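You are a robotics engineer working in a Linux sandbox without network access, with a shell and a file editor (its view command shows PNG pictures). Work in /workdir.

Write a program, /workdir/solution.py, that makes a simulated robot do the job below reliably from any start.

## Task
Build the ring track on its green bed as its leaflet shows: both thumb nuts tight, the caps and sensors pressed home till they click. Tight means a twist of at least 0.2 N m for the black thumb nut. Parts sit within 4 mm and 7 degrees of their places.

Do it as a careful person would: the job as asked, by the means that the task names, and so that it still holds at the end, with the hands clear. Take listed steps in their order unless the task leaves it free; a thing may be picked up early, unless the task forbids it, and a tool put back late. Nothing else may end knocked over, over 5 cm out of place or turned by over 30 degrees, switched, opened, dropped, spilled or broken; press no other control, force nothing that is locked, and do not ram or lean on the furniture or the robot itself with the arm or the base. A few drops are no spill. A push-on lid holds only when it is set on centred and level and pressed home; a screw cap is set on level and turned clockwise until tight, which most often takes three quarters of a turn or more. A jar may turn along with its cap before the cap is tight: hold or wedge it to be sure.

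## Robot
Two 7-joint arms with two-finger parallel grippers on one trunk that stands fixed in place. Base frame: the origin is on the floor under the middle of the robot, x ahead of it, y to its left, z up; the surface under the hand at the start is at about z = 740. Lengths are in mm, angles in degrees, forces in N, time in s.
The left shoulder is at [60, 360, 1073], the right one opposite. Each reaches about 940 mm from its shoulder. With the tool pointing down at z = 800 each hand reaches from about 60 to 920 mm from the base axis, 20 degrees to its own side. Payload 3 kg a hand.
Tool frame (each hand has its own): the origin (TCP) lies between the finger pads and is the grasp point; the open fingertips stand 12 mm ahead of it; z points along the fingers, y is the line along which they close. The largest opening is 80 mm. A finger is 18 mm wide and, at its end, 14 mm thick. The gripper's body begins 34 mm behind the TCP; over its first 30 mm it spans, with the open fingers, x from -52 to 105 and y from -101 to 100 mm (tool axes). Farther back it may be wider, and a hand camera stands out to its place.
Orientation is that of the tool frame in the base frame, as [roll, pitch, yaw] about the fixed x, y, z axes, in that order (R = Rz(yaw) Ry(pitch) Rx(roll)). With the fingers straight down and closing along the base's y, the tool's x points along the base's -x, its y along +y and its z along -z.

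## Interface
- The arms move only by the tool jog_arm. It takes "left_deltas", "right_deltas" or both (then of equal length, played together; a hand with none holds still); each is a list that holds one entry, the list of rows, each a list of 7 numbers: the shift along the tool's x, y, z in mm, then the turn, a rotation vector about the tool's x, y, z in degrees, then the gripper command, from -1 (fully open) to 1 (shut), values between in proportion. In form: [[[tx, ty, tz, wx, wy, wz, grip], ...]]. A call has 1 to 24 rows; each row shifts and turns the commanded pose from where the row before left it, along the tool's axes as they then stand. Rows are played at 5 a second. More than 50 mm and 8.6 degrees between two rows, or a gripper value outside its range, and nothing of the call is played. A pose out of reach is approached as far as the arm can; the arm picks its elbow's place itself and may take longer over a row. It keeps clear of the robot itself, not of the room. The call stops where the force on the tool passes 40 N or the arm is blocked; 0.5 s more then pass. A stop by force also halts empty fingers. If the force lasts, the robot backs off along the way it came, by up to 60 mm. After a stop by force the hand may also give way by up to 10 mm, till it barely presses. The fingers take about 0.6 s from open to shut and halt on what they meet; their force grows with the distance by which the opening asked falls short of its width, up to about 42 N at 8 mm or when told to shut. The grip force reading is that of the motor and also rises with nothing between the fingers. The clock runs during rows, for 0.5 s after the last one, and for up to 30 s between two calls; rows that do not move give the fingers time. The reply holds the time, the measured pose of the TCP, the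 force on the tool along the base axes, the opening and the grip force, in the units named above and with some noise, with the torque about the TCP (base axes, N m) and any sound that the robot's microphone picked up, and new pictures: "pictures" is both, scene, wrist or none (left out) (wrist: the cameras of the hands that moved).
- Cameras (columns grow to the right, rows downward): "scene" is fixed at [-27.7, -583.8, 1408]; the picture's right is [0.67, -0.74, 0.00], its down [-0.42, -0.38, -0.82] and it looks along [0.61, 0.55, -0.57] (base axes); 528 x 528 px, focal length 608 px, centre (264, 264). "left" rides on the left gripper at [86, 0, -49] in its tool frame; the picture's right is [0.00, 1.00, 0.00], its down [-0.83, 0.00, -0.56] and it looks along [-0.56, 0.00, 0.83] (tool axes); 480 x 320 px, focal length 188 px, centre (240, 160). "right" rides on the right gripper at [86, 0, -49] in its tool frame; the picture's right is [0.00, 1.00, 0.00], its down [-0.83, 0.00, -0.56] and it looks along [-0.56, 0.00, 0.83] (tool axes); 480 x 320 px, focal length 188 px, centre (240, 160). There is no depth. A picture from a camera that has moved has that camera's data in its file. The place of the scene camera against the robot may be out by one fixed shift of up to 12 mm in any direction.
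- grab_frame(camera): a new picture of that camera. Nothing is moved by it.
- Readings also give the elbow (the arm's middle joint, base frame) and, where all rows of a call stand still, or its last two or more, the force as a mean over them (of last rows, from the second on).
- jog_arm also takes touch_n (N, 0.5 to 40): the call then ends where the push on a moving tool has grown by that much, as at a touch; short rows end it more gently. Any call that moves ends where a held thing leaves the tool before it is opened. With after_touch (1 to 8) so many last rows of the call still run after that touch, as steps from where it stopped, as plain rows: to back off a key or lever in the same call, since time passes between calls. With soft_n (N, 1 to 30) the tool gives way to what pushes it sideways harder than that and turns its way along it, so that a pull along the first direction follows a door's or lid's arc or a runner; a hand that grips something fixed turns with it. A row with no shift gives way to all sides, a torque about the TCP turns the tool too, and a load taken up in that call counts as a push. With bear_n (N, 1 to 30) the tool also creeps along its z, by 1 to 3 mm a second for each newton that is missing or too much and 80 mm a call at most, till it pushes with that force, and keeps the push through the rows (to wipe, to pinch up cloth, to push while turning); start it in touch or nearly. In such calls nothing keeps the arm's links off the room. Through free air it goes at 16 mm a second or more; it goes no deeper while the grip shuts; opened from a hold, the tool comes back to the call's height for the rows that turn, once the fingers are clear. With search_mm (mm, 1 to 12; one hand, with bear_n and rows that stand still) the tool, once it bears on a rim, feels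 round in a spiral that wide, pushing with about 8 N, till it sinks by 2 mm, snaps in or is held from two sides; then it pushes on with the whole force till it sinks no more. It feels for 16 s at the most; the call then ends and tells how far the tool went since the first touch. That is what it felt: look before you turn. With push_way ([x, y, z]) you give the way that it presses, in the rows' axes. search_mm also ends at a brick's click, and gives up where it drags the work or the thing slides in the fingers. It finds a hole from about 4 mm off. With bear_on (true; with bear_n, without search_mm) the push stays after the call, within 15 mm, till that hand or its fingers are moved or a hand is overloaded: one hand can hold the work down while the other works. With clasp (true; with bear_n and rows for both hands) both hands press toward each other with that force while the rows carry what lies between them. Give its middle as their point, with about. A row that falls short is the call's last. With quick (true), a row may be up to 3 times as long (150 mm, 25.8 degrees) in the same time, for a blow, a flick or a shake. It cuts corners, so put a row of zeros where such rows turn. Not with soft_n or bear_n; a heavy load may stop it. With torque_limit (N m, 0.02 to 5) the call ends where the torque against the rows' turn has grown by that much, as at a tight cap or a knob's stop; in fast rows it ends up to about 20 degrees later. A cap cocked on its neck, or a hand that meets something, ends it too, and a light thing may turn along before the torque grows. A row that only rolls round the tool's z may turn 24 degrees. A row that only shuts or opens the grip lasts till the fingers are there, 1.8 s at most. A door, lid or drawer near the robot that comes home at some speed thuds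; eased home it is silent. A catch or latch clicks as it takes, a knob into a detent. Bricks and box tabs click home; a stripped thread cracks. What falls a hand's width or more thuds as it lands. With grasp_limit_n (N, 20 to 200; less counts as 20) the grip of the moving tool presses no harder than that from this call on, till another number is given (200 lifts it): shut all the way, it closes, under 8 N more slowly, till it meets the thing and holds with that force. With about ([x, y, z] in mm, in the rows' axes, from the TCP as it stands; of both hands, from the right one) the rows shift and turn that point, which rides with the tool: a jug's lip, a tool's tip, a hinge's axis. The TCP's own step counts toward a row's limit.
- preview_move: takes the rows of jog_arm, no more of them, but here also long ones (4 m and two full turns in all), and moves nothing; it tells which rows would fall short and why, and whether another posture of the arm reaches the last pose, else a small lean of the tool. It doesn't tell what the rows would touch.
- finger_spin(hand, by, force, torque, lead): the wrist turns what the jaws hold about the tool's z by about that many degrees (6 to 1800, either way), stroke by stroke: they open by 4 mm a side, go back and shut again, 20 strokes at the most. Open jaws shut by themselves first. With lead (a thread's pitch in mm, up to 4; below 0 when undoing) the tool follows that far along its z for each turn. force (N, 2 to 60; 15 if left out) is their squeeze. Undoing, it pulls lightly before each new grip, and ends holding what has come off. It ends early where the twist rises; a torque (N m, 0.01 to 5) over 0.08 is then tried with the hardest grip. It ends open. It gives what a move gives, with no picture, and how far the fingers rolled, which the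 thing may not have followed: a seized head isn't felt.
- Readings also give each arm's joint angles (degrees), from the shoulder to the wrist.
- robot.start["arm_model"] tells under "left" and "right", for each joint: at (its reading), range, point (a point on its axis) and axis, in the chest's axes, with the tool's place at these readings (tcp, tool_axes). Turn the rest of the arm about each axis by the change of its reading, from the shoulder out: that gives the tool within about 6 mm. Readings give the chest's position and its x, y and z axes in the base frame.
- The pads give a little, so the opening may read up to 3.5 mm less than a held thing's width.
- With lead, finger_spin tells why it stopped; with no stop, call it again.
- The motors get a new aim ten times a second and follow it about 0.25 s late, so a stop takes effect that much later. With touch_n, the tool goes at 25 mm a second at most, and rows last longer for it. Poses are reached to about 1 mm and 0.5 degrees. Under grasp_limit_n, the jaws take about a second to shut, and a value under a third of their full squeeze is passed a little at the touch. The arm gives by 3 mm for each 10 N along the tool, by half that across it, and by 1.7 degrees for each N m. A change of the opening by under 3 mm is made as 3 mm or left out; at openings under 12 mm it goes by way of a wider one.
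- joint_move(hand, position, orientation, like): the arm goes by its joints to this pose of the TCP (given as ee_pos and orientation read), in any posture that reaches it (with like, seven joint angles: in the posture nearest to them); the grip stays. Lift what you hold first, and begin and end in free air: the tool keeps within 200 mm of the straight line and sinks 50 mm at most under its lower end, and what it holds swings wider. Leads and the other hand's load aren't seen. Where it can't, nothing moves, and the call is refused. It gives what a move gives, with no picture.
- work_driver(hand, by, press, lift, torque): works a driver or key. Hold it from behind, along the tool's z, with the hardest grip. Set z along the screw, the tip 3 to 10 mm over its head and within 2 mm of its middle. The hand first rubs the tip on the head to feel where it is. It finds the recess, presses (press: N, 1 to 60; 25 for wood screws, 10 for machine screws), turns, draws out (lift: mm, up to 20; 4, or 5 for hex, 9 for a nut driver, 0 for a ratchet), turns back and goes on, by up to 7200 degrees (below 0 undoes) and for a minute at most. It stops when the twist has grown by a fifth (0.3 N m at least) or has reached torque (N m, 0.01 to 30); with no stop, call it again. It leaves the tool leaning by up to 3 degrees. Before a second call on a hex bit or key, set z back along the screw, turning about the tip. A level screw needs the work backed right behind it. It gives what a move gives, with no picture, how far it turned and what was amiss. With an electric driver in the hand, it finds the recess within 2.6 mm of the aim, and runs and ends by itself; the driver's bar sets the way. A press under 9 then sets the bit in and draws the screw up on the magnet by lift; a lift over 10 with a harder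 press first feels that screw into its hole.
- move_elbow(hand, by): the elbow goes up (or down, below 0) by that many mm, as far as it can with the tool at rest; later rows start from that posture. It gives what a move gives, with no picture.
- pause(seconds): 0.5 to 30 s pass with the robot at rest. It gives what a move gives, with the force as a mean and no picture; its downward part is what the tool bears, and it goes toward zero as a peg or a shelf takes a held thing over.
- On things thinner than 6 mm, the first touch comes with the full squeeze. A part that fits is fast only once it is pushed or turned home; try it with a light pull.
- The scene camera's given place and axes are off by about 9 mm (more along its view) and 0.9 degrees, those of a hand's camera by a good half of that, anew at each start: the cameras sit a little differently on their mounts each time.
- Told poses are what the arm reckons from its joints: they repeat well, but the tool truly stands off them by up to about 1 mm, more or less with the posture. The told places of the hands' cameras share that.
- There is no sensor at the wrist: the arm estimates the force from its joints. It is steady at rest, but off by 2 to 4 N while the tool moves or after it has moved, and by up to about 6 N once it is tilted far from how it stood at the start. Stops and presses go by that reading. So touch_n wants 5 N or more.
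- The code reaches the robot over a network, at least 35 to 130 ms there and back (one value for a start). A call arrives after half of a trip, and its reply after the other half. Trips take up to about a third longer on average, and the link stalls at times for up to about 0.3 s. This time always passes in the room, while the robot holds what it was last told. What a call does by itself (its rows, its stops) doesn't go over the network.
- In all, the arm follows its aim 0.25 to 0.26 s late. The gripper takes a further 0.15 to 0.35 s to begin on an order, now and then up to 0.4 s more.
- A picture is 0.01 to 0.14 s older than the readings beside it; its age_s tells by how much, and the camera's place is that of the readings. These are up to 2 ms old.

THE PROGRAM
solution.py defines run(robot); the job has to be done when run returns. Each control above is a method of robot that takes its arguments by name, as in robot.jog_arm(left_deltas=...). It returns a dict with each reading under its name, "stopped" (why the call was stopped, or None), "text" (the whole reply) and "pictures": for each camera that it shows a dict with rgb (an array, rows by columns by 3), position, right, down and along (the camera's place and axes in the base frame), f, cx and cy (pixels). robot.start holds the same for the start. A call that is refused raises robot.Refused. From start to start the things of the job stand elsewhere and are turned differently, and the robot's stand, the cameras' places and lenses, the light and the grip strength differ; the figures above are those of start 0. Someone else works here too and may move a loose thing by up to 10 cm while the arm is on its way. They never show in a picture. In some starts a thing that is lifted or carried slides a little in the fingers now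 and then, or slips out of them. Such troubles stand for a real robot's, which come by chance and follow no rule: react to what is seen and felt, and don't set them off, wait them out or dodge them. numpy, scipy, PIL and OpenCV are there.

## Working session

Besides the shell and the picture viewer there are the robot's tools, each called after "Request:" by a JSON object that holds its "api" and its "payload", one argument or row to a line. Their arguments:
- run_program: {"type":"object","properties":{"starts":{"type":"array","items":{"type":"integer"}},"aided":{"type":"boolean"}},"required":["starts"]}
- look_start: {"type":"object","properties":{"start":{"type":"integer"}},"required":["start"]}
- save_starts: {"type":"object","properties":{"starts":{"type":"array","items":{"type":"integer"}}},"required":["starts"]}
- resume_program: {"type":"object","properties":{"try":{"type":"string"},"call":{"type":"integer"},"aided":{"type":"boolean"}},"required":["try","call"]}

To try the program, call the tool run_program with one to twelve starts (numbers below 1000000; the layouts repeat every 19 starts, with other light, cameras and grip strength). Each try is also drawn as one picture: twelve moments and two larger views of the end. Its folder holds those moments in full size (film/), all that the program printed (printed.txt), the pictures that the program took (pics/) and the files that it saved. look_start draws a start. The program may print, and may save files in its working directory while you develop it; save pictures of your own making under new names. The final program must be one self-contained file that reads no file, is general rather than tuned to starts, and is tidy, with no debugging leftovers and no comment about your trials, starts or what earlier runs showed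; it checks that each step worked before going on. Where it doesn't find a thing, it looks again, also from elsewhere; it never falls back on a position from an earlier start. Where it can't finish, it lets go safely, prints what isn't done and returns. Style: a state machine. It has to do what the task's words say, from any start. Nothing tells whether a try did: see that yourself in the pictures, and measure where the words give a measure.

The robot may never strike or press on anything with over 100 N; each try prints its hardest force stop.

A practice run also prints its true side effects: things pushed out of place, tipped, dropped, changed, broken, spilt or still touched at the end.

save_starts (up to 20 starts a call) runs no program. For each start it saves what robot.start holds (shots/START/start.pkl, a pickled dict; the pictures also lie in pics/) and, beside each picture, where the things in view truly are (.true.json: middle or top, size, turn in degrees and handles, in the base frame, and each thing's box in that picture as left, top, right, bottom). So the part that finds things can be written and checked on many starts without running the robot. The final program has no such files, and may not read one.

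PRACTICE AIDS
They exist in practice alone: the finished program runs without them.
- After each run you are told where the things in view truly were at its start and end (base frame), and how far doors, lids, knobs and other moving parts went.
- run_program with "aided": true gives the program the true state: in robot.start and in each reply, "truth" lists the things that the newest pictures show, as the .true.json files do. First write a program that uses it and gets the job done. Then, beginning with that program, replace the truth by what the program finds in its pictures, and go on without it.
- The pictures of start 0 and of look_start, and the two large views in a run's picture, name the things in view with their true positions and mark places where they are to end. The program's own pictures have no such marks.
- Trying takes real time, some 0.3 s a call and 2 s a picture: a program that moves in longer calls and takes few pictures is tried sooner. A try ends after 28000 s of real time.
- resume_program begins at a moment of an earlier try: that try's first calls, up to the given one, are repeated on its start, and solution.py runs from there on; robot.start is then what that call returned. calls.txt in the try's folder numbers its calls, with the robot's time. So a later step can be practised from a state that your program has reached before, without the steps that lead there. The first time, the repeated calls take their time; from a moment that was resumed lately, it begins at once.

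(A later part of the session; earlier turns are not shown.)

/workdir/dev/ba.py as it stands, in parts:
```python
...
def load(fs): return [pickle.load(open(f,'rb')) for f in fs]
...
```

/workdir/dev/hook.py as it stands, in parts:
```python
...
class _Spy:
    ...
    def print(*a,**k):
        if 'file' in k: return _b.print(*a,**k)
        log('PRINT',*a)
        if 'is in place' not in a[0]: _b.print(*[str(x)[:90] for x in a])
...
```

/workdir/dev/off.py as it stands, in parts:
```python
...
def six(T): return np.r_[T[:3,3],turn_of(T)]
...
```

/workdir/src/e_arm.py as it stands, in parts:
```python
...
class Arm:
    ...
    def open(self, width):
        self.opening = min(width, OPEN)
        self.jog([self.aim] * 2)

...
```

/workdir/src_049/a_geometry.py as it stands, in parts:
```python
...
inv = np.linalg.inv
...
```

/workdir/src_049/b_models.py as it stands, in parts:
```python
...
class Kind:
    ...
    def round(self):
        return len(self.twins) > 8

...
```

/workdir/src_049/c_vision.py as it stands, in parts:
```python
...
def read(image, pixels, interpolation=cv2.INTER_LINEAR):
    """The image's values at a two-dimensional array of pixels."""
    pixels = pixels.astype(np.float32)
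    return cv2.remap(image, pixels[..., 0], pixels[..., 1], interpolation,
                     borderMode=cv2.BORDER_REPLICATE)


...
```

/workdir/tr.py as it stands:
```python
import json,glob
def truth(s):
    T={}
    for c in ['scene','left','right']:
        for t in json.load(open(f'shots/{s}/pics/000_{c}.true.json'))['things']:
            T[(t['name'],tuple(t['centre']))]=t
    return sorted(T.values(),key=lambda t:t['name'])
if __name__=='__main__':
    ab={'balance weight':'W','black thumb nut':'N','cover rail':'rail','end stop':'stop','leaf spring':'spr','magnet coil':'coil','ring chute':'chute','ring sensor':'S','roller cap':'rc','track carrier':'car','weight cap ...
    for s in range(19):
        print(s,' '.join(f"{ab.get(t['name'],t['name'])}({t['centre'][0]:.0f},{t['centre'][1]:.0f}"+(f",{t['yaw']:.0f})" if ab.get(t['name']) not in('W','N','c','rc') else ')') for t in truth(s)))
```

View /workdir/runs/056_start204/film.png

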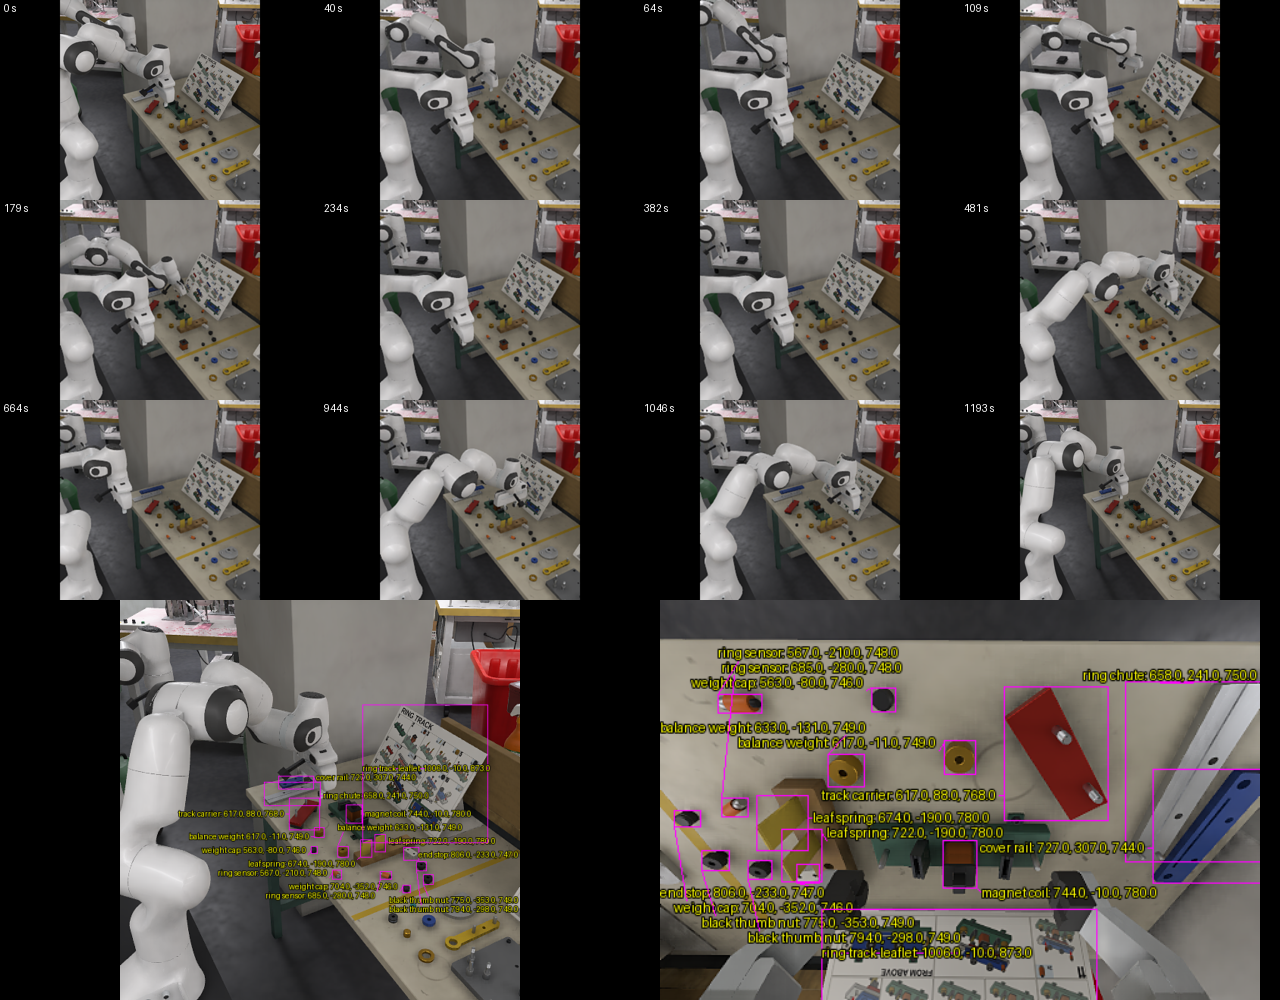

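```bash
cd /workdir && ls runs/056_start204 | head -20; ls dev; cat src/d_finder.py
```

```text
calls.txt
film
film.png
joints.txt
log.txt
pics
printed.txt
rec.pkl
solution.py
state119.pkl
state141.pkl
state147.pkl
state167.pkl
state176.pkl
state181.pkl
state189.pkl
state214.pkl
state219.pkl
state225.pkl
state230.pkl
ba.py
base.py
brief.py
cal006.pkl
exp1.py
exp2.py
fitcore.py
fits.py
grasps.py
heights.py
hook.py
joints.py
jumps.py
lint.py
m1.py
off.py
poses006.pkl
rec.py
slides.py
slips.py
snaps.py
t2.py
t3.py
t_cal.py
t_chain.py
t_col.py
t_ends.py
t_find.py
t_hand.py
t_inhand.py
t_last.py
t_over.py
t_pick.py
t_plan.py
t_search.py
t_spring.py
t_survey.py
tones006.pkl
where.py
worlds006.pkl
# How far a part's pose may be out: shifts and turns along level axes that head the way it does.
ON_LEVEL = (4, 4, 0.3, 0.2, 0.2, 12)
EDGE_ON = (3, 0.1, 0.4, 0.2, 4, 2)
NEAR_SEAT = (3, 2, 0.4, 1, 4, 2)
ASKEW = (4, 4, 4, 10, 10, 12)
SEATED = (2, 2, 3, 1, 1, 1)
IN_PLACE = (0.6, 0.6, 0.1, 0.05, 0.05, 0.2)


class Finder:
    """Finds parts in a few pictures. known are the things that may hide them or look like them."""

    def __init__(self, views, known):
        self.views, self.known = views, known
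        self._evidence, self._hidden = {}, {}

    def evidence(self, view, paint):
        """Each pixel's word for (1) or against (-1) that paint; 0 where it can't tell."""
        if view not in self._hidden:
            self._hidden[view] = view.cover(bodies_of(self.known), 1)
        if (view, paint) not in self._evidence:
            alike = [pair for pair in bodies_of(self.known) if pair[0].paint in ALIKE.get(paint, ())
                     or pair[0].paint in (paint, None)]
            word = view.paint(paint) - (1 - view.paint(paint)) * (0.4 + 0.6 * view.paint("table"))
            word[~view.open | view.cover(alike, 1) | (self._hidden[view] & (word < 0))] = 0
            self._evidence[view, paint] = word
        return self._evidence[view, paint]

    def match(self, view, kind, pose, reach):
        """The word for a part at each shift of up to reach pixels, the most that it could be
        without a shift, and the part's area."""
        to_camera, eye = inv(view.pose) @ pose, carry(inv(pose), view.pose[:3, 3])
        solids = [s for s in kind.shape.solids if not s.mark or s.normals[-1] @ eye > s.offsets[-1]]
        solids.sort(key=lambda s: (s.mark, -abs(round(s.middle[2]) - eye[2]), -norm(s.middle - eye)))
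        outlines = [view.outline(solid, to_camera) for solid in solids]
        low = np.clip(np.vstack(outlines).min(0) - 6, 0, view.size - 2).astype(int)
        high = np.clip(np.vstack(outlines).max(0) + 7, low + 1, view.size).astype(int)
        paints = sorted({solid.paint for solid in solids})
        labels = np.zeros((high - low)[::-1], np.uint8)
        for solid, outline in zip(solids, outlines):
            cv2.fillConvexPoly(labels, np.round((outline - low) * 16).astype(np.int32),
                               paints.index(solid.paint) + 1, shift=4)
        rim = (cv2.dilate(labels, np.ones((7, 7), np.uint8)) > 0) & (labels == 0)
        total, most = 0, 0
        for index, paint in enumerate(paints):
            window = np.pad(self.evidence(view, paint), reach)[low[1]:high[1] + 2 * reach,
                                                               low[0]:high[0] + 2 * reach]
            mask = labels == index + 1
            total = total + cv2.matchTemplate(window, mask.astype(np.float32), cv2.TM_CCORR)
            most += np.count_nonzero(window[reach:, reach:][:mask.shape[0], :mask.shape[1]][mask])
            if paint == kind.paint:
                total -= cv2.matchTemplate(np.maximum(window, 0), rim.astype(np.float32), cv2.TM_CCORR)
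        return total, most, np.count_nonzero(labels)

    def best_views(self, kind, pose, count):
        """The nearest and steepest views of those that show most of a part."""
        worth = []
        for view in self.views:
            _, most, area = self.match(view, kind, pose, 0)
            pixels = view.project(carry(pose, kind.shape.corners))
            framed = ((pixels > 0) & (pixels < view.size)).all(1).mean()
            sight = view.pose[:3, 3] - pose[:3, 3]
            worth.append((framed + 0.1) * (most / (area + 1) * sight[2] / (sight @ sight)) ** 2)
        order = np.argsort(worth)[::-1][:count]
        return [self.views[i] for i in order if worth[i] >= 0.1 * max(worth)]

    def likeness(self, views, kind, pose):
        total, most, area = np.sum([(t.item(), m, a) for t, m, a in
                                    (self.match(view, kind, pose, 0) for view in views)], 0)
        return total / (0.7 * most + 0.3 * area + 20)

    def misses(self, thing, plainly):
        """Whether good looks at a thing's place speak that plainly against it; 1 is bare table."""
        views = [view for view in self.views if norm(view.pose[:3, 3] - thing.middle) < 300]
        sums = np.array([(t.item(), m, a) for t, m, a in
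                         (self.match(view, thing.kind, thing.pose, 0) for view in views)
                         if m > max(0.8 * a, 100)]).reshape(-1, 3).sum(0)
        return sums[0] < -plainly * sums[1]

    def slide(self, view, kind, pose, millimetres):
        """Shift a part on its level to where the picture shows it best."""
        middle = carry(pose, kind.shape.middle)
        reach = math.ceil(millimetres * view.focal / norm(middle - view.pose[:3, 3]))
        _, best, _, where = cv2.minMaxLoc(self.match(view, kind, pose, reach)[0])
        moved = view.ground(view.project(middle) + where - reach, middle[2])
        return best, shift(*(moved - middle)) @ pose

    def screens(self, point):
        """The known bodies that may hide a part at that point."""
        return bodies_of(thing for thing in self.known if thing.kind.paint
                         and norm(thing.middle - point) < thing.kind.shape.radius + 100)

    def refine(self, views, kind, pose, spread=ON_LEVEL, reaches=(4, 3, 2, 1.5)):
        """Lay a part on its edges. Returns how sure, and where."""
        middle = shift(*carry(pose, kind.shape.middle)) @ turn(z=heading(pose[:3, 0]))

        def at(x):
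            return middle @ nudge(x) @ inv(middle) @ pose

        x, share = fit_edges([(view, kind.shape) for view in views],
                             lambda x: [inv(view.pose) @ at(x) for view in views],
                             spread, reaches, self.screens(middle[:3, 3]))
        return (share + self.likeness(views, kind, at(x))) / 2, at(x)

    def follow(self, kind, pose, spread):
        """Find a part again near that pose. Returns how sure, and where."""
        views, most = self.best_views(kind, pose, 3), 2 * np.array(spread[:3])
        axes = turn(z=heading(pose[:3, 0]))[:3, :3]
        by = (self.slide(views[0], kind, pose, most.max())[1] - pose)[:3, 3] @ axes
        slid = shift(*axes @ np.clip(by, -most, most)) @ pose
        return max((self.refine(views, kind, start, spread) for start in (pose, slid)), key=by_first)

    def in_hand(self, kind, held, taken, doubt):
        """A part's pose on the tool, after how sure that is. It was last held so, and first taken
        so; that it has sunk, slid or swung since has to be surer by doubt."""
        view, to_camera = self.views[0], inv(self.views[0].camera.mount)
        screens = self.screens(carry(view.tool @ held, kind.shape.middle))
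        down = unit(-view.tool[2, :3] * (1, 0, 1))

        def edge_length(pose):
            return view.edge_points(kind.shape, to_camera @ pose, screens)[3].sum() + 1

        def looks(pose):
            return self.likeness([view], kind, view.tool @ pose)

        def refined(start, cost=0.0):
            x, share = fit_edges([(view, kind.shape)], lambda x: [to_camera @ slip(*x) @ start],
                                 (2, 0.6, 1.5, 0.5, 0.5, 0.5), (4, 3, 2, 1.5), screens)
            pose = slip(*x) @ start
            share *= min(edge_length(pose) / edge_length(held), 1)
            return (2 * share + max(looks(pose), 0)) / 3 - cost, pose

        def slip(sink, slide, swing, across=0.0, roll=0.0, twist=0.0):
            by = sink * down + slide * np.cross((0, 1, 0), down) + (0, across, 0)
            return shift(*by) @ turn(roll, swing, twist)

        starts = [(slip(sink, slide, swing) @ held, abs(slide) / 40 + abs(swing) / 400)
                  for sink in (-5, -2.5, 0, 2.5, 5, 7.5, 10) for slide in (-4, 0, 4)
                  for swing in (-24, -15, -7, 0, 7, 15, 24)]
        starts.sort(key=lambda start: start[1] - looks(start[0]))
        sure, pose = max(refined(held), refined(taken), key=by_first)
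        other = max((refined(*start) for start in starts[:6]), key=by_first)
        if other[0] > max(sure + doubt, 0.38):
            return other
        return sure, pose if sure > 0.35 else held

    def spots(self, kind, grid):
        """Places on the grid's level where the pictures show that kind's paint."""
        lying = kind.lying(np.eye(4), kind.ways_up[0])
        corners = carry(lying, np.vstack([solid.corners for solid in kind.shape.solids
                                          if solid.paint == kind.paint]))
        words = [self.evidence(view, kind.paint) for view in self.views]
        shares = grid.gather(self.views, [np.maximum(word, 0) for word in words],
                             0.7 * corners[:, 2].max(), [word != 0 for word in words])
        if kind.long:
            score, spot = grid.best_rectangle(shares, *np.ptp(corners, axis=0)[:2], range(0, 180, 3))
            return [spot] if score > 0.2 else []
        blobs = blur(shares, 5 / grid.cell) - 0.7 * blur(shares, 25 / grid.cell)
        peaks = (blobs > 0.15) & (blobs == ndimage.maximum_filter(blobs, int(30 / grid.cell)))
        cells = sorted(np.argwhere(peaks), key=lambda cell: -blobs[tuple(cell)])
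        return [grid.place(column, row) for row, column in cells[:12]]

    def settle(self, kind, spot, ways_up):
        """The likeliest pose of such a part near the spot, after how sure that is."""
        best = (-1.0, None)
        for way_up in ways_up:
            level = [twin for twin in kind.twins if (way_up @ twin @ inv(way_up))[2, 2] > 0.999]
            doubts = [0] if way_up is kind.ways_up[0] else range(-18, 19, 6)
            yaws = np.add.outer((0, 180), doubts).flat if kind.long else range(0, 360 // len(level), 15)
            poses = [kind.lying(spot @ turn(z=yaw), way_up) for yaw in yaws]
            views = self.best_views(kind, poses[0], 3)
            tries = [self.slide(views[0], kind, pose, min(0.7 * kind.shape.radius, 24)) for pose in poses]
            tries.sort(key=by_first, reverse=True)
            for _, pose in tries[:2]:
                if self.likeness(views, kind, pose) > 0.1:
                    best = max(best, self.refine(views, kind, pose), key=by_first)
        return best

    def climb(self, views, kind, pose):
        """Shift and tip a part for as long as that makes it cover its paint better."""
        best = self.likeness(views, kind, pose)
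        sight = unit(carry(pose, kind.shape.middle) - views[0].pose[:3, 3])
        for size in (6, 6, 6, 3, 3, 1.5):
            angle = min(math.degrees(1.5 * size / kind.shape.radius), 4 * size)
            middle = shift(*kind.shape.middle)
            for sign, axis in itertools.product((1, -1), np.vstack([sight, np.eye(3)])):
                for other in (shift(*sign * size * axis) @ pose,
                              pose @ middle @ turn(*sign * angle * axis) @ inv(middle)):
                    best, pose = max((best, pose), (self.likeness(views, kind, other), other), key=by_first)
        return pose

    def lean(self, kind, pose):
        """The likeliest pose of a part that leans on something near that one, after how sure that is."""
        views = self.best_views(kind, pose, 3)
        sure, pose = self.refine(views, kind, self.climb(views, kind, pose), ASKEW, (5, 4, 3, 2, 1.5))
        leaning = Thing(kind, pose)
        stands = propped(leaning, self.known, 3) and leaning.corners[:, 2].min() > TABLE_Z - 5
        return sure - 0.05 if stands else -1.0, pose

    def settle_anyhow(self, kind, spot):
        """Like settle, for a part that may lie any way up, or lean on something."""
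        level = sorted((self.settle(kind, spot, [way_up]) for way_up in kind.ways_up), key=by_first)
        askew = [self.lean(kind, pose) for _, pose in level[-2:]
                 if pose is not None and propped(Thing(kind, pose), self.known, 12)]
        return max(level[-1:] + askew, key=by_first)

    def find(self, kinds, grids, strayed, enough):
        """The parts of these kinds that lie on the grids' levels, the surest first."""
        guesses, found = [], []
        for kind, grid in itertools.product(kinds, grids):
            for spot in self.spots(kind, grid):
                lying = Thing(kind, kind.lying(spot, kind.ways_up[0]))
                if not strayed:
                    guesses.append((*self.settle(kind, spot, kind.ways_up[:1]), kind))
                elif grid is grids[0] or propped(lying, self.known, 5):
                    guesses.append((*self.settle_anyhow(kind, spot), kind))
        for sure, pose, kind in sorted(guesses, key=by_first, reverse=True):
            thing = Thing(kind, pose, strayed)
            if sure > enough and not any(overlap(thing, other) for other in found + self.known):
                found.append(thing)
        return found


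def propped(thing, others, distance):
    """Whether a thing comes that near to one of the others."""
    points = carry(thing.pose, thing.kind.shape.points[::2])
    return any(solid.distance(carry(inv(pose), points)).min() < distance
               for solid, pose in bodies_of(other for other in others if norm(other.middle - thing.middle)
                                            < other.kind.shape.radius + thing.kind.shape.radius + distance))


def overlap(a, b):
    """Whether two things can't both be where they are."""
    core = np.vstack([share * solid.points[::3] + (1 - share) * solid.middle
                      for solid in a.kind.shape.bodies for share in (0, 0.7)
                      if solid.paint == a.kind.paint])
    core = carry(inv(b.pose) @ a.pose, core)
    return (any(solid.distance(core).min() < -3 * a.kind.plate for solid in b.kind.shape.bodies)
            or a.kind is b.kind and norm(a.middle - b.middle) < 15)


def find_leaflet(views, bed):
    """The leaflet's pose, from the foot of the patch of table that it hides."""
    grid = Grid(bed, (-350, 40), (350, 300), 2)
    hidden = 1.0 - grid.shows(views, "table")
    x, y = np.meshgrid(np.arange(-230, 231, 2.0), np.arange(-60, 61, 2.0))
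    best = (0.0, None)
    for yaw in range(-8, 9):
        along, back, _ = carry(turn(z=-yaw), np.stack([x, y, 0 * x], -1)).T
        inside = (np.abs(along) < 210) & (back > 0) & (back < 20)
        rim = (np.abs(along) < 226) & (back > -16) & (back < 20) & ~inside
        kernel = (inside / inside.sum() - rim / rim.sum()).T
        _, score, _, cell = cv2.minMaxLoc(cv2.filter2D(hidden, -1, kernel))
        best = max(best, (score, grid.place(*cell, yaw)), key=by_first)
    return best[1] if best[0] > 0.3 else None
```

```bash
cd /workdir && cat dev/t_chain.py | head -60; grep -n "RACK\|rack" src/*.py | head -20; sed -n 1,200p src/c_vision.py
```

```text
# replay the in-hand measurements of recorded runs as chains, against truth
import os
SRC=os.environ.get('SRC','src')
exec(open('/workdir/dev/off.py').read().replace('/workdir/src/','/workdir/'+SRC+'/'))
import multiprocessing as mp
NM={v.lower():k for k,v in NAMES.items()}
def chains(pats,kinds):
    for d in sorted(d for p in pats for d in glob.glob(f'runs/{p}*')):
        R=pickle.load(open(d+'/rec.pkl','rb')); ch=None
        for l in open(d+'/log.txt'):
            if l.startswith(('STATE choose','STATE search')): sf=f'{d}/state{l.split()[-1]}.pkl'
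            if l.startswith('STATE'): st=l.split()[1]; nth=0
            if l.startswith('plan'):
                k=l.split()[1]; uv=np.array(re.findall(r'\[([^\]]*)\]',l)[0].split(),float); ch=dict(run=d[5:],k=k,uv=uv,sf=sf,items=[])
                if k in kinds: yield ch
            if l.startswith('   view'): vw=l.split()[1]
            if l.startswith('inhand'):
                A=[np.array(x.split(),float) for x in re.findall(r'\[([^\]]*)\]',l)]; nth+=1
                ch['items'].append((vw,st,nth,A[0],[T for m,kk,T in R if m==vw and kk==k][0]))
def one(ch):
    k=KINDS[ch['k']]; S=pickle.load(open(ch['sf'],'rb')); out=[]; first=None
    known=[Thing(KINDS[a],T) for a,T in S['fast']+S['loose']]; known=[t for t in known if not(t.kind is k and norm(carry(inv(S['bed']),t.middle)-ch['uv'])<3)]
    for vw,st,nth,d,T in ch['items']:
        v=rv(ch['run'],vw)
        if first is None: first=held=inv(nudge(d))@inv(v.tool)@T
        F=Finder([v],known); s,held=F.in_hand(k,held,first,(.25 if nth==3 else .04)+.08*(k.name=='spring'))
        W=v.tool@held; m=carry(W,k.shape.middle); t=min([t for t in v.truth if t['name']==NM[k.name]],key=lambda t:norm(t['centre']-m),default=None)
        if not t or norm(t['centre']-m)>25: continue
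        def err(H):
            W=v.tool@H; return v.tool[:3,:3].T@(carry(W,k.shape.middle)-t['centre']),angle_between(W[:3,2],UP)-t.get('tilt',0)
        e,a=err(held); e1=a1=None
        if nth<3 and norm(e)<3 and abs(a)<4:
            rng=np.random.default_rng(int(vw)); sl=np.r_[unit(-v.tool[2,:3]*(1,0,1))*rng.uniform(2,8)+rng.uniform(-1,1,3)*(1,0,1),0,rng.uniform(-12,12)*(rng.random()<.5),0]; h=inv(nudge(sl))@held
            e1,a1=err(F.in_hand(k,h,h,.04)[1])
        out.append((ch['run'],vw,k.name,st,s,e,a,e1,a1))
    return out
C=[c for c in list(chains(sys.argv[2:],sys.argv[1].split(','))) if c['items']]
with mp.get_context('fork').Pool(2) as P: O=[x for o in P.map(one,C,1) for x in o]
for k in sys.argv[1].split(','):
    o=[x for x in O if x[2]==k]; e=np.array([norm(x[5]) for x in o]); a=np.abs([x[6] for x in o]); q=[x for x in o if x[7] is not None]; e1=np.array([norm(x[7]) for x in q]); a1=np.abs([x[8] for x in q])
    print(f'{k:8} n{len(o)} sure {np.median([x[4] for x in o]):.2f} err mean {e.mean():.2f} >3: {(e>3).sum()} tilt>5: {(a>5).sum()} >10: {(a>10).sum()} | slid n{len(q)} mean {e1.mean():.2f} >3: {(e1>3).sum()} tilt>5: {(a1>5).sum()} >10: {(a1>10).sum()}')
    if os.environ.get('V'):
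        for x in o:
            if norm(x[5])>3 or abs(x[6])>5: print('  ',*x[:4],round(x[4],2),x[5].round(1),round(x[6]))
src/a_geometry.py:1:"""Builds the ring track on its green bed.
src/b_models.py:25:RACK = Shape([block(45, 186, 0, 22, "wood", 2), hole(circle(12, 0, 29), 22),
src/b_models.py:27:RACK_SLOTS = [shift(0, y, 6) @ turn(y=tilt) for tilt in (0, 5, -5) for y in (-71, -23)]
src/b_models.py:179:    fixture("bed", BED, "green"), fixture("rack", RACK, "wood"), fixture("leaflet", LEAFLET),
src/g_steps.py:27:        """The way to press it home: on the track's ends, slanted in so that the track doesn't tip."""
src/h_world.py:47:        """Find the tape, the leaflet and the rack; tell whether the last two are there."""
src/h_world.py:52:        finder, rack = self.finder(views), KINDS["rack"]
src/h_world.py:53:        racks = [finder.settle(rack, spot, rack.ways_up) for spot in finder.spots(rack, grid)]
src/h_world.py:55:        if leaflet is None or not racks or racks[0][0] < 0.3:
src/h_world.py:57:        self.fast += [Thing(KINDS["leaflet"], leaflet), Thing(rack, racks[0][1])]
src/h_world.py:78:        slots = [self.named("rack").pose @ slot for slot in RACK_SLOTS]
src/z_machine.py:539:        if not self.world.named("rack"):
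src/z_machine.py:566:        print("Not done: " + ", ".join(undone) if undone else "The ring track is built.")
# ----------------------------------------------------------------------------------------------
# Pictures
# ----------------------------------------------------------------------------------------------

# Each paint's brightness, red and blue against the table's (logarithms), as one or two ranges.
PAINTS = {
    "blue": [((-1.6, 0.3), (-0.7, -0.1), (0.33, 1.1))],
    "brass": [((-1.8, 0.6), (0.08, 0.36), (-1.7, -0.48))],
    "copper": [((-1.6, -0.3), (0.26, 0.85), (-1.1, -0.15))],
    "dark": [((-3.2, -0.5), (-0.15, 0.1), (0.025, 0.26)), ((-3.4, -1.0), (-0.15, 0.3), (-0.2, 0.26))],
    "green": [((-1.6, 0.0), (-0.9, -0.2), (-0.25, 0.15))],
    "grey": [((-0.6, 0.8), (-0.11, -0.01), (0.052, 0.19))],
    "hole": [((-3.8, -0.6), (-1.5, 2.0), (-2.0, 2.0))],
    "orange": [((-1.9, 0.4), (0.27, 0.8), (-0.95, -0.16))],
    "red": [((-1.6, 0.1), (0.65, 1.8), (-0.38, 0.15))],
    "steel": [((-1.1, 0.8), (-0.12, 0.1), (0.025, 0.19))],
    "table": [((-0.9, 0.35), (-0.035, 0.035), (-0.05, 0.04))],
    "white": [((-0.5, 0.8), (-0.08, 0.01), (0.03, 0.14))],
    "wood": [((-1.2, 0.2), (0.08, 0.28), (-0.46, -0.12))],
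    "yellow": [((-1.5, 0.5), (0.03, 0.24), (-1.2, -0.38))],
}
ALIKE = {"brass": ["yellow"], "yellow": ["brass"], "copper": ["orange"], "orange": ["copper"],
         "white": ["grey", "steel"], "grey": ["white", "steel"], "steel": ["grey", "white"]}


def finger_solids(width):
    tip = box(-9.5, 9.5, 0, 14, -10, 12)
    shank = Solid(box(-11, 11, 8, 28, -42, 0).low, box(-10, 10, 3, 15, -42, -5).high, None)
    return [solid.moved(turn(z=side) @ shift(y=width / 2))
            for side in (0, 180) for solid in (tip, shank)]


def tones(rgb):
    logs = np.log(rgb + 6.0)
    return np.stack([np.log(rgb.mean(-1) + 6.0), logs[..., 0] - logs[..., 1],
                     logs[..., 2] - logs[..., 1]], -1)


def blur(image, sigma):
    return cv2.GaussianBlur(np.asarray(image, np.float32), (0, 0), sigma)


def read(image, pixels, interpolation=cv2.INTER_LINEAR):
    """The image's values at a two-dimensional array of pixels."""
    pixels = pixels.astype(np.float32)
    return cv2.remap(image, pixels[..., 0], pixels[..., 1], interpolation,
                     borderMode=cv2.BORDER_REPLICATE)


@dataclass
class Camera:
    """A hand camera: its pose on the tool, and the tone that the table has in it."""
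    mount: np.ndarray
    table_tone: np.ndarray = None


class View:
    """A hand camera's picture with the pose that it was taken from."""

    def __init__(self, picture, camera, tool, width):
        self.rgb, self.camera, self.tool, self.width = picture["rgb"], camera, tool, width
        self.focal = picture["f"]
        self.centre = np.array([picture["cx"], picture["cy"]]) - 0.5
        self.size = np.array(self.rgb.shape[1::-1])
        self.soft = blur(self.rgb, 0.6)
        self._tones, self._open, self._paints = None, None, {}

    @property
    def pose(self):
        return self.tool @ self.camera.mount

    def pixels(self, points):
        """Where points that are given in the camera's frame show."""
        return points[..., :2] / np.maximum(points[..., 2:], 1.0) * self.focal + self.centre

    def project(self, points):
        return self.pixels(carry(inv(self.pose), points))

    def ground(self, pixels, height):
        """Where the rays through these pixels meet a level."""
        flat = (np.asarray(pixels, float) - self.centre) / self.focal
        pose = self.pose
        rays = flat @ pose[:3, :2].T + pose[:3, 2]
        return pose[:3, 3] + rays * (height - pose[2, 3]) / np.minimum(rays[..., 2:], -1e-3)

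    def outline(self, solid, pose):
        """The outline in the picture of a solid with that pose in the camera's frame."""
        corners = carry(pose, solid.corners)
        ahead, behind = corners[corners[:, 2] > 8], corners[corners[:, 2] <= 8]
        if len(ahead) and len(behind):
            a, b = ahead[:, None], behind[None]
            cuts = a + (b - a) * (a[..., 2:] - 8) / (a[..., 2:] - b[..., 2:])
            ahead = np.vstack([ahead, cuts.reshape(-1, 3)])
        if not len(ahead):
            return np.full((3, 2), -10.0)
        return cv2.convexHull(self.pixels(ahead).astype(np.float32))[:, 0]

    def cover(self, bodies, grow=0):
        """The mask of what these (solid, pose) pairs cover."""
        mask = np.zeros(self.rgb.shape[:2], np.uint8)
        to_camera = inv(self.pose)
        for solid, pose in bodies:
            outline = self.outline(solid, to_camera @ pose)
            cv2.fillConvexPoly(mask, np.round(outline * 16).astype(np.int32), 1, shift=4)
        return cv2.dilate(mask, np.ones((2 * grow + 1,) * 2, np.uint8)) > 0

    @property
    def open(self):
        """The mask of what the hand itself doesn't hide."""
        if self._open is None:
            own = finger_solids(self.width + 2) + [box(-22, 22, -101, 101, -100, -36)]
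            self._open = ~self.cover([(solid, self.tool) for solid in own], 3)
            self._open[[0, -1]] = self._open[:, [0, -1]] = False
        return self._open

    @property
    def tones(self):
        """Each pixel's tone against that of the table around it."""
        if self._tones is None:
            tone = tones(self.soft) - self.camera.table_tone
            small = cv2.resize(tone, None, fx=0.25, fy=0.25, interpolation=cv2.INTER_AREA)
            around = np.zeros_like(small)
            for spread, sigma in (((0.5, 0.04, 0.04), 16), ((0.25, 0.025, 0.025), 7)):
                weight = np.exp(-0.5 * (((small - around) / spread) ** 2).sum(-1))
                weight *= self.open[2::4, 2::4]
                around = ((blur(small * weight[..., None], sigma) + 0.01 * around)
                          / (blur(weight, sigma)[..., None] + 0.01))
            self._tones = (tone - cv2.resize(around, tuple(self.size))).astype(np.float32)
        return self._tones

    def paint(self, name):
        """How much each pixel looks like that paint, from 0 to 1."""
        if name not in self._paints:
            margins = [(np.minimum(self.tones - low, high - self.tones) / (high - low)).min(-1)
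                       for low, high in np.array(PAINTS[name], np.float32).transpose(0, 2, 1)]
            self._paints[name] = np.clip(0.5 + 5 * np.max(margins, 0), 0, 1)
        return self._paints[name]

    def edge_points(self, shape, pose, screens=()):
        """The shape's visible edge points: indices, pixels, normals and weights.

        The pose is in the camera's frame; screens are (solid, pose) pairs that may hide it."""
        shown = shape.seen_from(inv(pose)[:3, 3])
        pixels = self.pixels(carry(pose, shape.points[shown]))
        shown = shown[((pixels > 4) & (pixels < self.size - 5)).all(1)]
        shown = shown[carry(pose, shape.points[shown])[:, 2] > 15]
        for solid, place in [(s, self.tool) for s in finger_solids(self.width + 2)] + list(screens):
            to_solid = inv(place) @ self.pose
            points = carry(to_solid @ pose, shape.points[shown])
            shown = shown[~solid.hides(to_solid[:3, 3], points, 1.0 if place is self.tool else -0.5)]
        pixels = self.pixels(carry(pose, shape.points[shown]))
        along = self.pixels(carry(pose, shape.points[shown] + shape.steps[shown])) - pixels
        weights = np.minimum(norm(along, axis=1) / 3, 1)
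        return shown, pixels, unit(along)[:, ::-1] * [-1, 1], weights

    def find_edges(self, pixels, normals, reach):
        """How far along each normal the likeliest edge lies, and how distinct it is."""
        if not len(pixels):
            return np.zeros(0), np.zeros(0)
        steps = np.arange(-reach - 1, reach + 1.01, 0.5)
        line = pixels[:, None] + steps[:, None] * normals[:, None]
        along = (normals[:, ::-1] * [1.2, -1.2])[:, None]
        profile = sum(read(self.soft, line + k * along, cv2.INTER_CUBIC) for k in (-1, 0, 1)) / 3
        slope = norm(profile[:, 2:] - profile[:, :-2], axis=2)
        steps, before, here, after = steps[2:-2], slope[:, :-2], slope[:, 1:-1], slope[:, 2:]
        score = np.minimum(here, 25) * np.exp(-(steps / reach) ** 2)
        score *= (here >= before) & (here > after)
        best = np.arange(len(pixels)), score.argmax(1)
        before, here, after = before[best], here[best], after[best]
        strength = np.clip((here - 2.5) / 8, 0, 1) * (score[best] > 0)
        peak = 0.25 * (before - after) / np.minimum(before - 2 * here + after, -1e-6)
        return np.where(strength > 0, steps[best[1]] + peak, 0), strength


def fit_edges(shots, place, spread, reaches=(4, 3, 2, 2, 1.5), screens=(), start=None):
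    """Lay shapes on the edges in pictures.

    shots are (view, shape) pairs; place(x) gives each shape's pose in its camera's frame; spread
    tells how far from zero each x may be expected. Returns x and the share of edges found."""
    spread = np.array(spread, float)
    x = np.zeros(len(spread)) if start is None else start
    for reach in reaches:
        matches, weights, total = [], [], 1e-6
        for (view, shape), pose in zip(shots, place(x)):
            shown, pixels, normals, weight = view.edge_points(shape, pose, screens)
            offsets, strength = view.find_edges(pixels, normals, reach)
            matches.append((view, shape.points[shown], pixels + offsets[:, None] * normals, normals))
            weights.append(weight * strength)
            total += weight.sum()
        weights = np.concatenate(weights)

        def misses(values):
            return np.concatenate([((view.pixels(carry(pose, points)) - found) * normals).sum(1)
                                   for (view, points, found, normals), pose
                                   in zip(matches, place(values))])

        miss = misses(x)
        slopes = np.array([(misses(x + d) - miss) / 1e-3 for d in np.eye(len(x)) * 1e-3]).T
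        step = np.zeros(len(x))
        for scale in (reach / 2, reach / 3, reach / 4, reach / 4):
```

```bash
cd /workdir && cat dev/off.py && cat dev/t_survey.py | head -40 && sed -n 20,30p src/b_models.py && sed -n 200,300p src/c_vision.py && grep -n "^found" runs/056_start204/log.txt | head -1
```

```text
import os; os.environ['OMP_NUM_THREADS']='1'; os.environ['OPENBLAS_NUM_THREADS']='1'
import glob,pickle,sys,time,json
for f in sorted(glob.glob('/workdir/src/[a-y]_*.py')): exec(compile(open(f).read(),f,'exec'))
sys.path.insert(0,'/workdir'); os.chdir('/workdir')
from tr import truth
np.set_printoptions(suppress=True,linewidth=170,precision=2)
MOUNT=np.eye(4); MOUNT[:3,:3]=Rotation.from_euler('xyz',[-34.2,0,90],degrees=True).as_matrix(); MOUNT[:3,3]=[86,0,-49]
def loadview(f,cam):
    p=pickle.load(open(f,'rb')); T=np.eye(4); T[:3,:3]=p['tR']; T[:3,3]=p['tp']; v=View(p,cam,T,p['w']); v.name=f.split('/')[-1][:-4]; v.truth=p.get('truth'); return v
def true_bed(s):
    sp=max([t for t in truth(s%19) if t['name']=='leaf spring'],key=lambda t:t['centre'][0]); return shift(sp['centre'][0]+22,sp['centre'][1]+180,740)@turn(z=-90)
def draw(v,items,sc=3,crop=True,gamma=.75,pad=8,label=None):
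    im=(255*(v.rgb[:,:,::-1]/255.)**gamma).astype(np.uint8); im=cv2.resize(im,None,fx=sc,fy=sc,interpolation=cv2.INTER_CUBIC); U=[np.zeros((0,2))]
    for shape,T in items:
        i,u,n,w=v.edge_points(shape,inv(v.pose)@T); U.append(u)
        for q in (u+.5)*sc-.5: cv2.circle(im,tuple((q*16).astype(int)),8,(255,0,255),-1,cv2.LINE_AA,4)
    U=np.vstack(U)
    if crop and len(U):
        a=(np.maximum(U.min(0)-pad,0)*sc).astype(int); b=((U.max(0)+pad)*sc).astype(int); im=im[a[1]:b[1],a[0]:b[0]]
    im=np.ascontiguousarray(im[::-1,::-1]); cv2.putText(im,v.name if label is None else label,(3,12),0,.45,(0,0,255),1)
    return im
def sheet(name,ims,W=1700):
    rows=[];cur=[]
    for im in ims:
        if cur and sum(c.shape[1] for c in cur)+im.shape[1]>W: rows.append(cur);cur=[]
        cur.append(im[:,:W])
    rows.append(cur); out=[]
    W=max(sum(c.shape[1] for c in r) for r in rows)
    for r in rows:
        h=max(c.shape[0] for c in r); r=np.hstack([cv2.copyMakeBorder(c,0,h-c.shape[0],0,0,0) for c in r]); out.append(cv2.copyMakeBorder(r,0,0,0,W-r.shape[1],0))
    cv2.imwrite(f'/workdir/v/{name}.png',np.vstack(out))
NAMES={'balance weight':'WEIGHT','black thumb nut':'NUT','cover rail':'RAIL','end stop':'STOP','magnet coil':'COIL','ring chute':'CHUTE','track carrier':'CARRIER','weight cap':'CAP','leaf spring':'SPRING','ring sensor':'SENSOR'}
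def load006(s,pats=('s?_*','k?0')):
    cal=pickle.load(open('/workdir/dev/cal006.pkl','rb')); cams={k:Camera(cal[s,k][0],cal[s,k][2]) for k in 'lr'}
    fs=[f for p in pats for f in glob.glob(f'/workdir/runs/006_start{s}/{p}.pkl')]
    V=[loadview(f,cams[f.split('/')[-1][1]]) for f in sorted(fs)]
    return V,cal[s,'r'][1]
def rv(run,n):
    f=glob.glob(f'/workdir/runs/*{run}/v{n}.pkl'); f=sorted(f)[-1]; p=pickle.load(open(f,'rb')); return loadview(f,Camera(p['mount'],p['tone']))
def six(T): return np.r_[T[:3,3],turn_of(T)]
class _R: pass
def load_state(run,call=None):
    fs=sorted(glob.glob(f'/workdir/runs/{run}/state*.pkl'),key=lambda f:int(re.findall(r'\d+',f)[-1]))
    f=[f for f in fs if call is None or int(re.findall(r'\d+',f)[-1])<=call][-1]; st=pickle.load(open(f,'rb'))
    r=_R(); r.start=pickle.load(open('shots/0/start.pkl','rb')); arms=[Arm(r,'left'),Arm(r,'right')]; w=World(st['bed']); steps=leaflet_steps()
    w.fast=[Thing(KINDS[k],T) for k,T in st['fast']]; w.loose=[Thing(KINDS[k],T) for k,T in st['loose']]
    w.clutter=[Thing(fixture('clutter',Shape([block(s[0],s[1],0,22)])),T) for s,T in st['clutter']]
    for i,a in enumerate(arms): a.bed=st['beds'][i]; a.camera=Camera(*st['cams'][i]); a.aim=st['aims'][i]; a.parked=st['parked'][i]
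    w.tape=[Thing(KINDS['tape'],w.bed@shift(363,43))]
    for t,f in zip(w.loose,st.get('strayed',[])): t.strayed=f
    for s,d in zip(steps,st['done']): s.done=d
    return w,arms,steps,Planner(w,arms,steps)
# scores of true and false candidates in the survey views of aided runs
exec(open('/workdir/dev/off.py').read())
NM={'weight':'balance weight','nut':'black thumb nut','rail':'cover rail','stop':'end stop','coil':'magnet coil','chute':'ring chute','carrier':'track carrier','cap':'weight cap','spring':'leaf spring','sensor':'ring sensor','roller':'bending roller'}
_s=Finder.settle; G=[]
def settle(self,kind,spot,ways):
    r=_s(self,kind,spot,ways)
    if r[1] is not None and kind.name in NM: G.append((r[0],kind,r[1]))
    return r
Finder.settle=settle
for d in sorted(sum((glob.glob(f'runs/{a}*') for a in sys.argv[1:]),[])):
    run=d.split('/')[-1]; w0,arms,steps,pl=load_state(run,60); V=[rv(run,n) for n in range(13,23)]; G.clear()
    T={tuple(t['centre']):t['name'] for v in V for t in v.truth}
    w=World(w0.bed); w.find_fixtures(V); w.find_parts(V,collections.Counter(s.kind.name for s in steps),False,.45)
    w.find_clutter(V); CL=lambda w:[tuple(carry(inv(w.bed),t.middle)[:2].round().astype(int).tolist()) for t in w.clutter if carry(inv(w.bed),t.middle)[0]<395]
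    good={};bad=[]
    for s,k,P in G:
        m=carry(P,k.shape.middle); c=min(T,key=lambda c:norm(c-m))
        if T[c]==NM[k.name] and norm(c-m)<5: good[c]=max(good.get(c,(0,)),(round(float(s),2),k.name))
        else: bad.append((round(float(s),2),k.name,T[c] if norm(c-m)<25 else tuple(carry(inv(w.bed),m).round()[:2].tolist())))
    miss=[(n,c) for c,n in T.items() if n in NM.values() and n not in('leaf spring','bending roller') and c not in good]
    print(run[-8:],'low',*sorted(good.values())[:3],'false',*sorted([b for b in bad if b[2] not in NM.values()],key=by_first)[-2:],'miss',*miss,'n',len(w.loose),'tape',[carry(inv(w.bed),t.middle)[0].round().item() for t in w.tape],'clutter',CL(w),CL(w0),flush=True)
             socket(-60.8, 18, 28.8), socket(45.2, 18, 28.8)]
            + [solid for x in (-70, 70) for y in (-39.7, 39.7)
               for solid in (box(x - 10, x + 10, y - 8.3, y + 8.3, 0, 3.3, "green"),
                             rod(9, 3.3, 6.5, "dark", x, y))])
BED_OUTLINE = Shape([solid for solid in BED.solids if solid.paint == "green"], creases=False)
RACK = Shape([block(45, 186, 0, 22, "wood", 2), hole(circle(12, 0, 29), 22),
              hole(circle(12, 0, 72), 22)])
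RACK_SLOTS = [shift(0, y, 6) @ turn(y=tilt) for tilt in (0, 5, -5) for y in (-71, -23)]
COIL = Shape([block(37.6, 37.6, 0, 3, "dark", 2), block(34, 34, 3, 37, "copper", 4),
              block(37.6, 37.6, 37, 40, "dark", 2), hole(rectangle(-7.5, 7.5, -7.5, 7.5), 40)])
SPRING = Shape([Solid(block(1.4, 27, 0, 1).low, block(3, 30, 0, 2.5).high, "yellow"),
        for scale in (reach / 2, reach / 3, reach / 4, reach / 4):
            weight = weights / (1 + ((miss + slopes @ step) / scale) ** 2) ** 2
            step = -np.linalg.solve(slopes.T @ (slopes * weight[:, None]) + np.diag(spread ** -2),
                                    slopes.T @ (weight * miss) + x / spread ** 2)
        x = x + step
    return x, (weights * (np.abs(miss + slopes @ step) < 0.8)).sum() / total


class Grid:
    """A level map of the table, on which what several pictures show is laid together."""

    def __init__(self, frame, low, high, cell):
        self.frame, self.low, self.cell = frame, np.array(low, float), cell
        self.x, self.y = np.meshgrid(*(np.arange(a, b, cell) for a, b in zip(low, high)))

    def points(self, height):
        return carry(self.frame, np.stack([self.x, self.y, np.full(self.x.shape, height)], -1))

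    def place(self, column, row, yaw=0.0):
        return self.frame @ shift(*(self.low + self.cell * np.array([column, row]))) @ turn(z=yaw)

    def gather(self, views, images, height, masks=None):
        """The images' mean on the level at that height, near and steep views counting most."""
        points = self.points(height)
        total, weights = np.zeros(self.x.shape), np.zeros(self.x.shape)
        for view, image, mask in zip(views, images, masks or [view.open for view in views]):
            pixels = view.project(points)
            sight = view.pose[:3, 3] - points
            weight = read(mask.astype(np.float32), pixels)
            weight = weight * (200 * sight[..., 2] / (sight ** 2).sum(-1)) ** 2
            total += weight * read(image, pixels)
            weights += weight
        return (total / (weights + 0.01)).astype(np.float32)

    def shows(self, views, paint):
        """The mask of where any of the pictures shows that paint."""
        points = self.points(0)
        return np.max([read(view.paint(paint) * view.open, view.project(points)) for view in views], 0) > 0.6

    def best_rectangle(self, shares, length, width, yaws):
        """The pose of the rectangle that stands out most on a map, and by how much."""
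        half = math.ceil((math.hypot(length, width) / 2 + 12) / self.cell)
        cells = np.stack(np.meshgrid(*[np.arange(-half, half + 1) * self.cell] * 2), -1)
        best = (-1.0, None)
        for yaw in yaws:
            beyond = (np.abs(cells @ turn(z=yaw)[:2, :2]) - [length / 2, width / 2]).max(-1)
            inside, rim = beyond < 0, (beyond > 2) & (beyond < 12)
            kernel = (inside / inside.sum() - rim / rim.sum()).astype(np.float32)
            scores = cv2.filter2D(shares, -1, kernel, borderType=cv2.BORDER_CONSTANT)
            _, score, _, (column, row) = cv2.minMaxLoc(scores)
            best = max(best, (score, self.place(column, row, yaw)), key=by_first)
        return best


def learn_table_tone(views, frame, low, high):
    """Take the table's tone in a camera from what its pictures show of that patch."""
    points = Grid(frame, low, high, 6).points(0)
    seen = []
    for view in views:
        pixels = view.project(points)
        seen.append(read(tones(view.soft), pixels)[read(view.open.astype(np.float32), pixels) > 0.9])
    views[0].camera.table_tone = np.median(np.vstack(seen), 0)


def find_bed(views):
    """The bed's rough pose, or None."""
    grid = Grid(shift(z=TABLE_Z), (250, -500), (1050, 500), 4)
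    green = grid.gather(views, [view.paint("green") for view in views], 15)
    score, pose = grid.best_rectangle(green, 226, 68, range(-130, -49, 4))
    return pose if score > 0.3 else None


def calibrate(views, bed):
    """Find how the camera sits on the tool from its pictures of the bare bed.

    Returns the camera's mount, the bed's pose and the share of edges found."""
    mount = views[0].camera.mount
    spread = np.array([5, 5, 5, 0.5, 0.5, 0.5, 15, 15, 1, 4.0])

    def bed_at(x):
        return bed @ shift(*x[6:9]) @ turn(z=x[9])

    def place(x):
        return [inv(view.tool @ mount @ nudge(x[:6])) @ bed_at(x) for view in views]

    outlines = []
    for view in views:
        outline = copy.copy(view)
        outline.soft = np.dstack([blur(view.paint("green") * 120, 1.5)] * 3)
        outlines.append((outline, BED_OUTLINE))
    x, _ = fit_edges(outlines, place, spread, (24, 20, 16, 12, 9, 6))
    x, share = fit_edges([(view, BED) for view in views], place, spread,
                         (5, 4, 3, 3, 2, 2, 1.5), start=x)
    return mount @ nudge(x[:6]), bed_at(x), share


81:found rail[-316.  -17.    4.] chute[-250.  -85.   10.] carrier[ -98. -127.   27.] coil[ 307. -143.   20.] stop[225.  62.   7.] weight[   0. -127.    9.] weight[ 122. -111.    9.] nut[344.  32.   9.] nut[289.  50.   9.] sensor[-135.   95.    8.] cap[-19.  75.   6.] cap[343. -39.   6.] sensor[ 88. 140.   8.] missing ['spring'] clutter 8s
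```

```bash
cd /workdir && cat > dev/t_rack.py <<'E'
# rack pose as stored in each aided run, in the bed's frame
exec(open('/workdir/dev/off.py').read())
for d in sorted(glob.glob('runs/*')):
    fs=sorted(glob.glob(d+'/state*.pkl'),key=lambda f:int(re.findall(r'\d+',f)[-1]))
    if not fs: continue
    st=pickle.load(open(fs[0],'rb'))
    R=[T for k,T in st['fast'] if k=='rack']
    if R and int(re.findall(r'\d+',fs[0])[-1])<80: print(d[5:],six(inv(st['bed'])@R[0])[[0,1,5]].round(1),sum(k=='spring' for k,T in st['loose']),end=' | ')
E
python dev/t_rack.py
```

```text
Traceback (most recent call last):
  File "/workdir/dev/t_rack.py", line 7, in <module>
    R=[T for k,T in st['fast'] if k=='rack']
                    ~~^^^^^^^^
KeyError: 'fast'
```

```bash
cd /workdir && sed -i "s/in st\['fast'\] if/in st.get('fast',[]) if/" dev/t_rack.py && python dev/t_rack.py | sed 's/  */ /g; s/_start/:/g' | head -c 9000
```

```text
015:100 [178.6 0.6 -0.6] 2 | 015:97 [178.3 0.7 0.3] 2 | 016:100 [178.8 -0.1 -0.7] 2 | 016:101 [178. 1.2 0.5] 2 | 016:95 [178.4 2.2 0.3] 2 | 016:96 [178.4 2.3 0.1] 2 | 019:98 [178.5 1.3 0.3] 2 | 019:99 [177.6 1.1 0.3] 2 | 022:101 [178. 0.9 0.2] 2 | 022:109 [178.2 1.6 -0.3] 2 | 022:114 [179.3 1.8 -0. ] 2 | 022:96 [178.4 2.9 0.2] 2 | 023:121 [177.7 1.2 -0.6] 2 | 023:122 [177.6 1.8 -0. ] 2 | 023:123 [178.1 1.2 -0.2] 2 | 023:124 [178.3 -0.5 -0.2] 2 | 023:125 [178.4 1.1 0.1] 2 | 023:126 [178.7 1.5 0.2] 2 | 023:127 [178.7 1.1 -0.5] 2 | 024:116 [178.8 3.1 0.3] 2 | 024:119 [178.2 1.5 -0. ] 2 | 024:121 [178.6 1.8 -0.2] 2 | 024:129 [178.1 0.4 -0.2] 2 | 024:130 [177.9 0.9 0.3] 2 | 024:131 [180. -0. -0.1] 2 | 024:132 [177.8 1.2 -0.1] 2 | 025:132 [177.8 2. 0.2] 2 | 025:133 [178.2 1.1 0.3] 2 | 025:134 [178.2 2.4 -0.2] 2 | 025:135 [178.8 2.1 0.4] 2 | 026:132 [178. 1.5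 0. ] 2 | 026:136 [178. 1.7 0.3] 2 | 026:137 [178.3 0.4 0.1] 2 | 026:138 [178. 2. 0.4] 2 | 026:139 [177.7 0.9 -0.1] 2 | 026:140 [177.5 -0.3 1.1] 2 | 026:141 [178.3 2.6 0.7] 2 | 026:142 [178.5 -0. -0.4] 2 | 026:143 [177.8 2.9 0.4] 2 | 026:144 [177.8 0.4 0.2] 2 | 030:145 [178.5 1.4 0.2] 2 | 030:146 [178.2 1.5 -0.4] 2 | 030:147 [178.8 -1. 0.1] 2 | 030:148 [179.4 -0.4 -0.3] 2 | 033:145 [177.9 1.2 0.2] 2 | 033:147 [178.6 -1.4 0. ] 2 | 033:148 [179. 0.7 -0. ] 2 | 033:151 [177.9 0.5 -0.3] 2 | 033:152 [178.5 1.6 0.4] 2 | 033:153 [178.3 0.7 0.3] 2 | 034:145 [178.2 1.9 0.1] 2 | 034:151 [177.6 0.9 0. ] 2 | 034:152 [177.8 1.6 0.1] 2 | 034:154 [177.8 1.8 0.1] 2 | 034:155 [178.2 1. 0.2] 2 | 034:156 [178. 0.8 -0.3] 2 | 035:157 [178. 1.5 0.4] 2 | 035:158 [177.8 0.7 -0.1] 2 | 035:159 [178.8 0.5 0.3] 2 | 035:160 [177.6 0.9 0.8] 2 | 035:161 [179.5 1. -0.6] 2 | 035:162 [178.1 0.6 0. ] 2 | 035:163 [177.5 0.5 0.1] 2 | 035:164 [177.7 0.3 0. ] 2 | 035:165 [177.5 2.1 0.3] 2 | 035:166 [177.5 -1.7 -0. ] 2 | 038:161 [179.8 0.5 -0.8] 2 | 038:166 [178. -1.2 0.1] 2 | 038:167 [178. 1.6 0.2] 2 | 038:168 [178.6 1.7 0. ] 2 | 038:169 [177.7 0.1 -0.5] 2 | 038:170 [178.5 1.6 -0.1] 2 | 038:171 [177.9 1.3 0.4] 2 | 038:172 [178. 0.9 -0.1] 2 | 042:173 [179.2 0.6 -0.4] 2 | 042:174 [178.5 0.8 0.1] 2 | 042:175 [176.5 1.6 -0.3] 2 | 042:176 [178. 1.8 0.4] 2 | 042:177 [178.2 1.4 -0.1] 2 | 042:178 [177.7 -0.1 0.2] 2 | 046:179 [177.3 0.8 0.1] 2 | 046:180 [178.3 1. -0.3] 2 | 046:181 [178.5 0.8 -0.2] 2 | 046:182 [177.6 -0.3 -0.3] 2 | 046:183 [178.2 2.7 0.2] 2 | 046:184 [178.4 0.5 -0.2] 2 | 046:185 [176.7 1.1 -0.2] 2 | 046:186 [179.5 -0. 0.1] 2 | 046:187 [178.5 0.7 -0.3] 2 | 046:188 [177.9 1.1 0. ] 2 | 046:189 [178.8 1.7 0.1] 2 | 046:190 [178.8 1. 0.6] 2 | 047:182 [177.7 0.2 -0.2] 2 | 047:188 [178.1 1.3 0.2] 2 | 048:191 [178.5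 2.3 0. ] 2 | 048:192 [177.9 1.9 -0.2] 2 | 048:193 [178.3 0.9 0.1] 2 | 048:194 [177.8 1.9 0.6] 2 | 048:195 [178.1 0.7 0.2] 2 | 048:196 [177.9 0.9 -0.1] 2 | 048:197 [177.8 0.9 0.8] 2 | 048:201 [178.5 1.9 0.2] 2 | 054:210 [178.2 1.2 0.3] 2 | 054:211 [178.8 2.7 0.2] 2 | 055:210 [178.1 2. 0. ] 2 | 055:211 [178.8 2.7 0.5] 2 | 056:204 [178.7 -1.3 179.9] 0 | 056:210 [178.1 1.9 0.2] 2 | 
```

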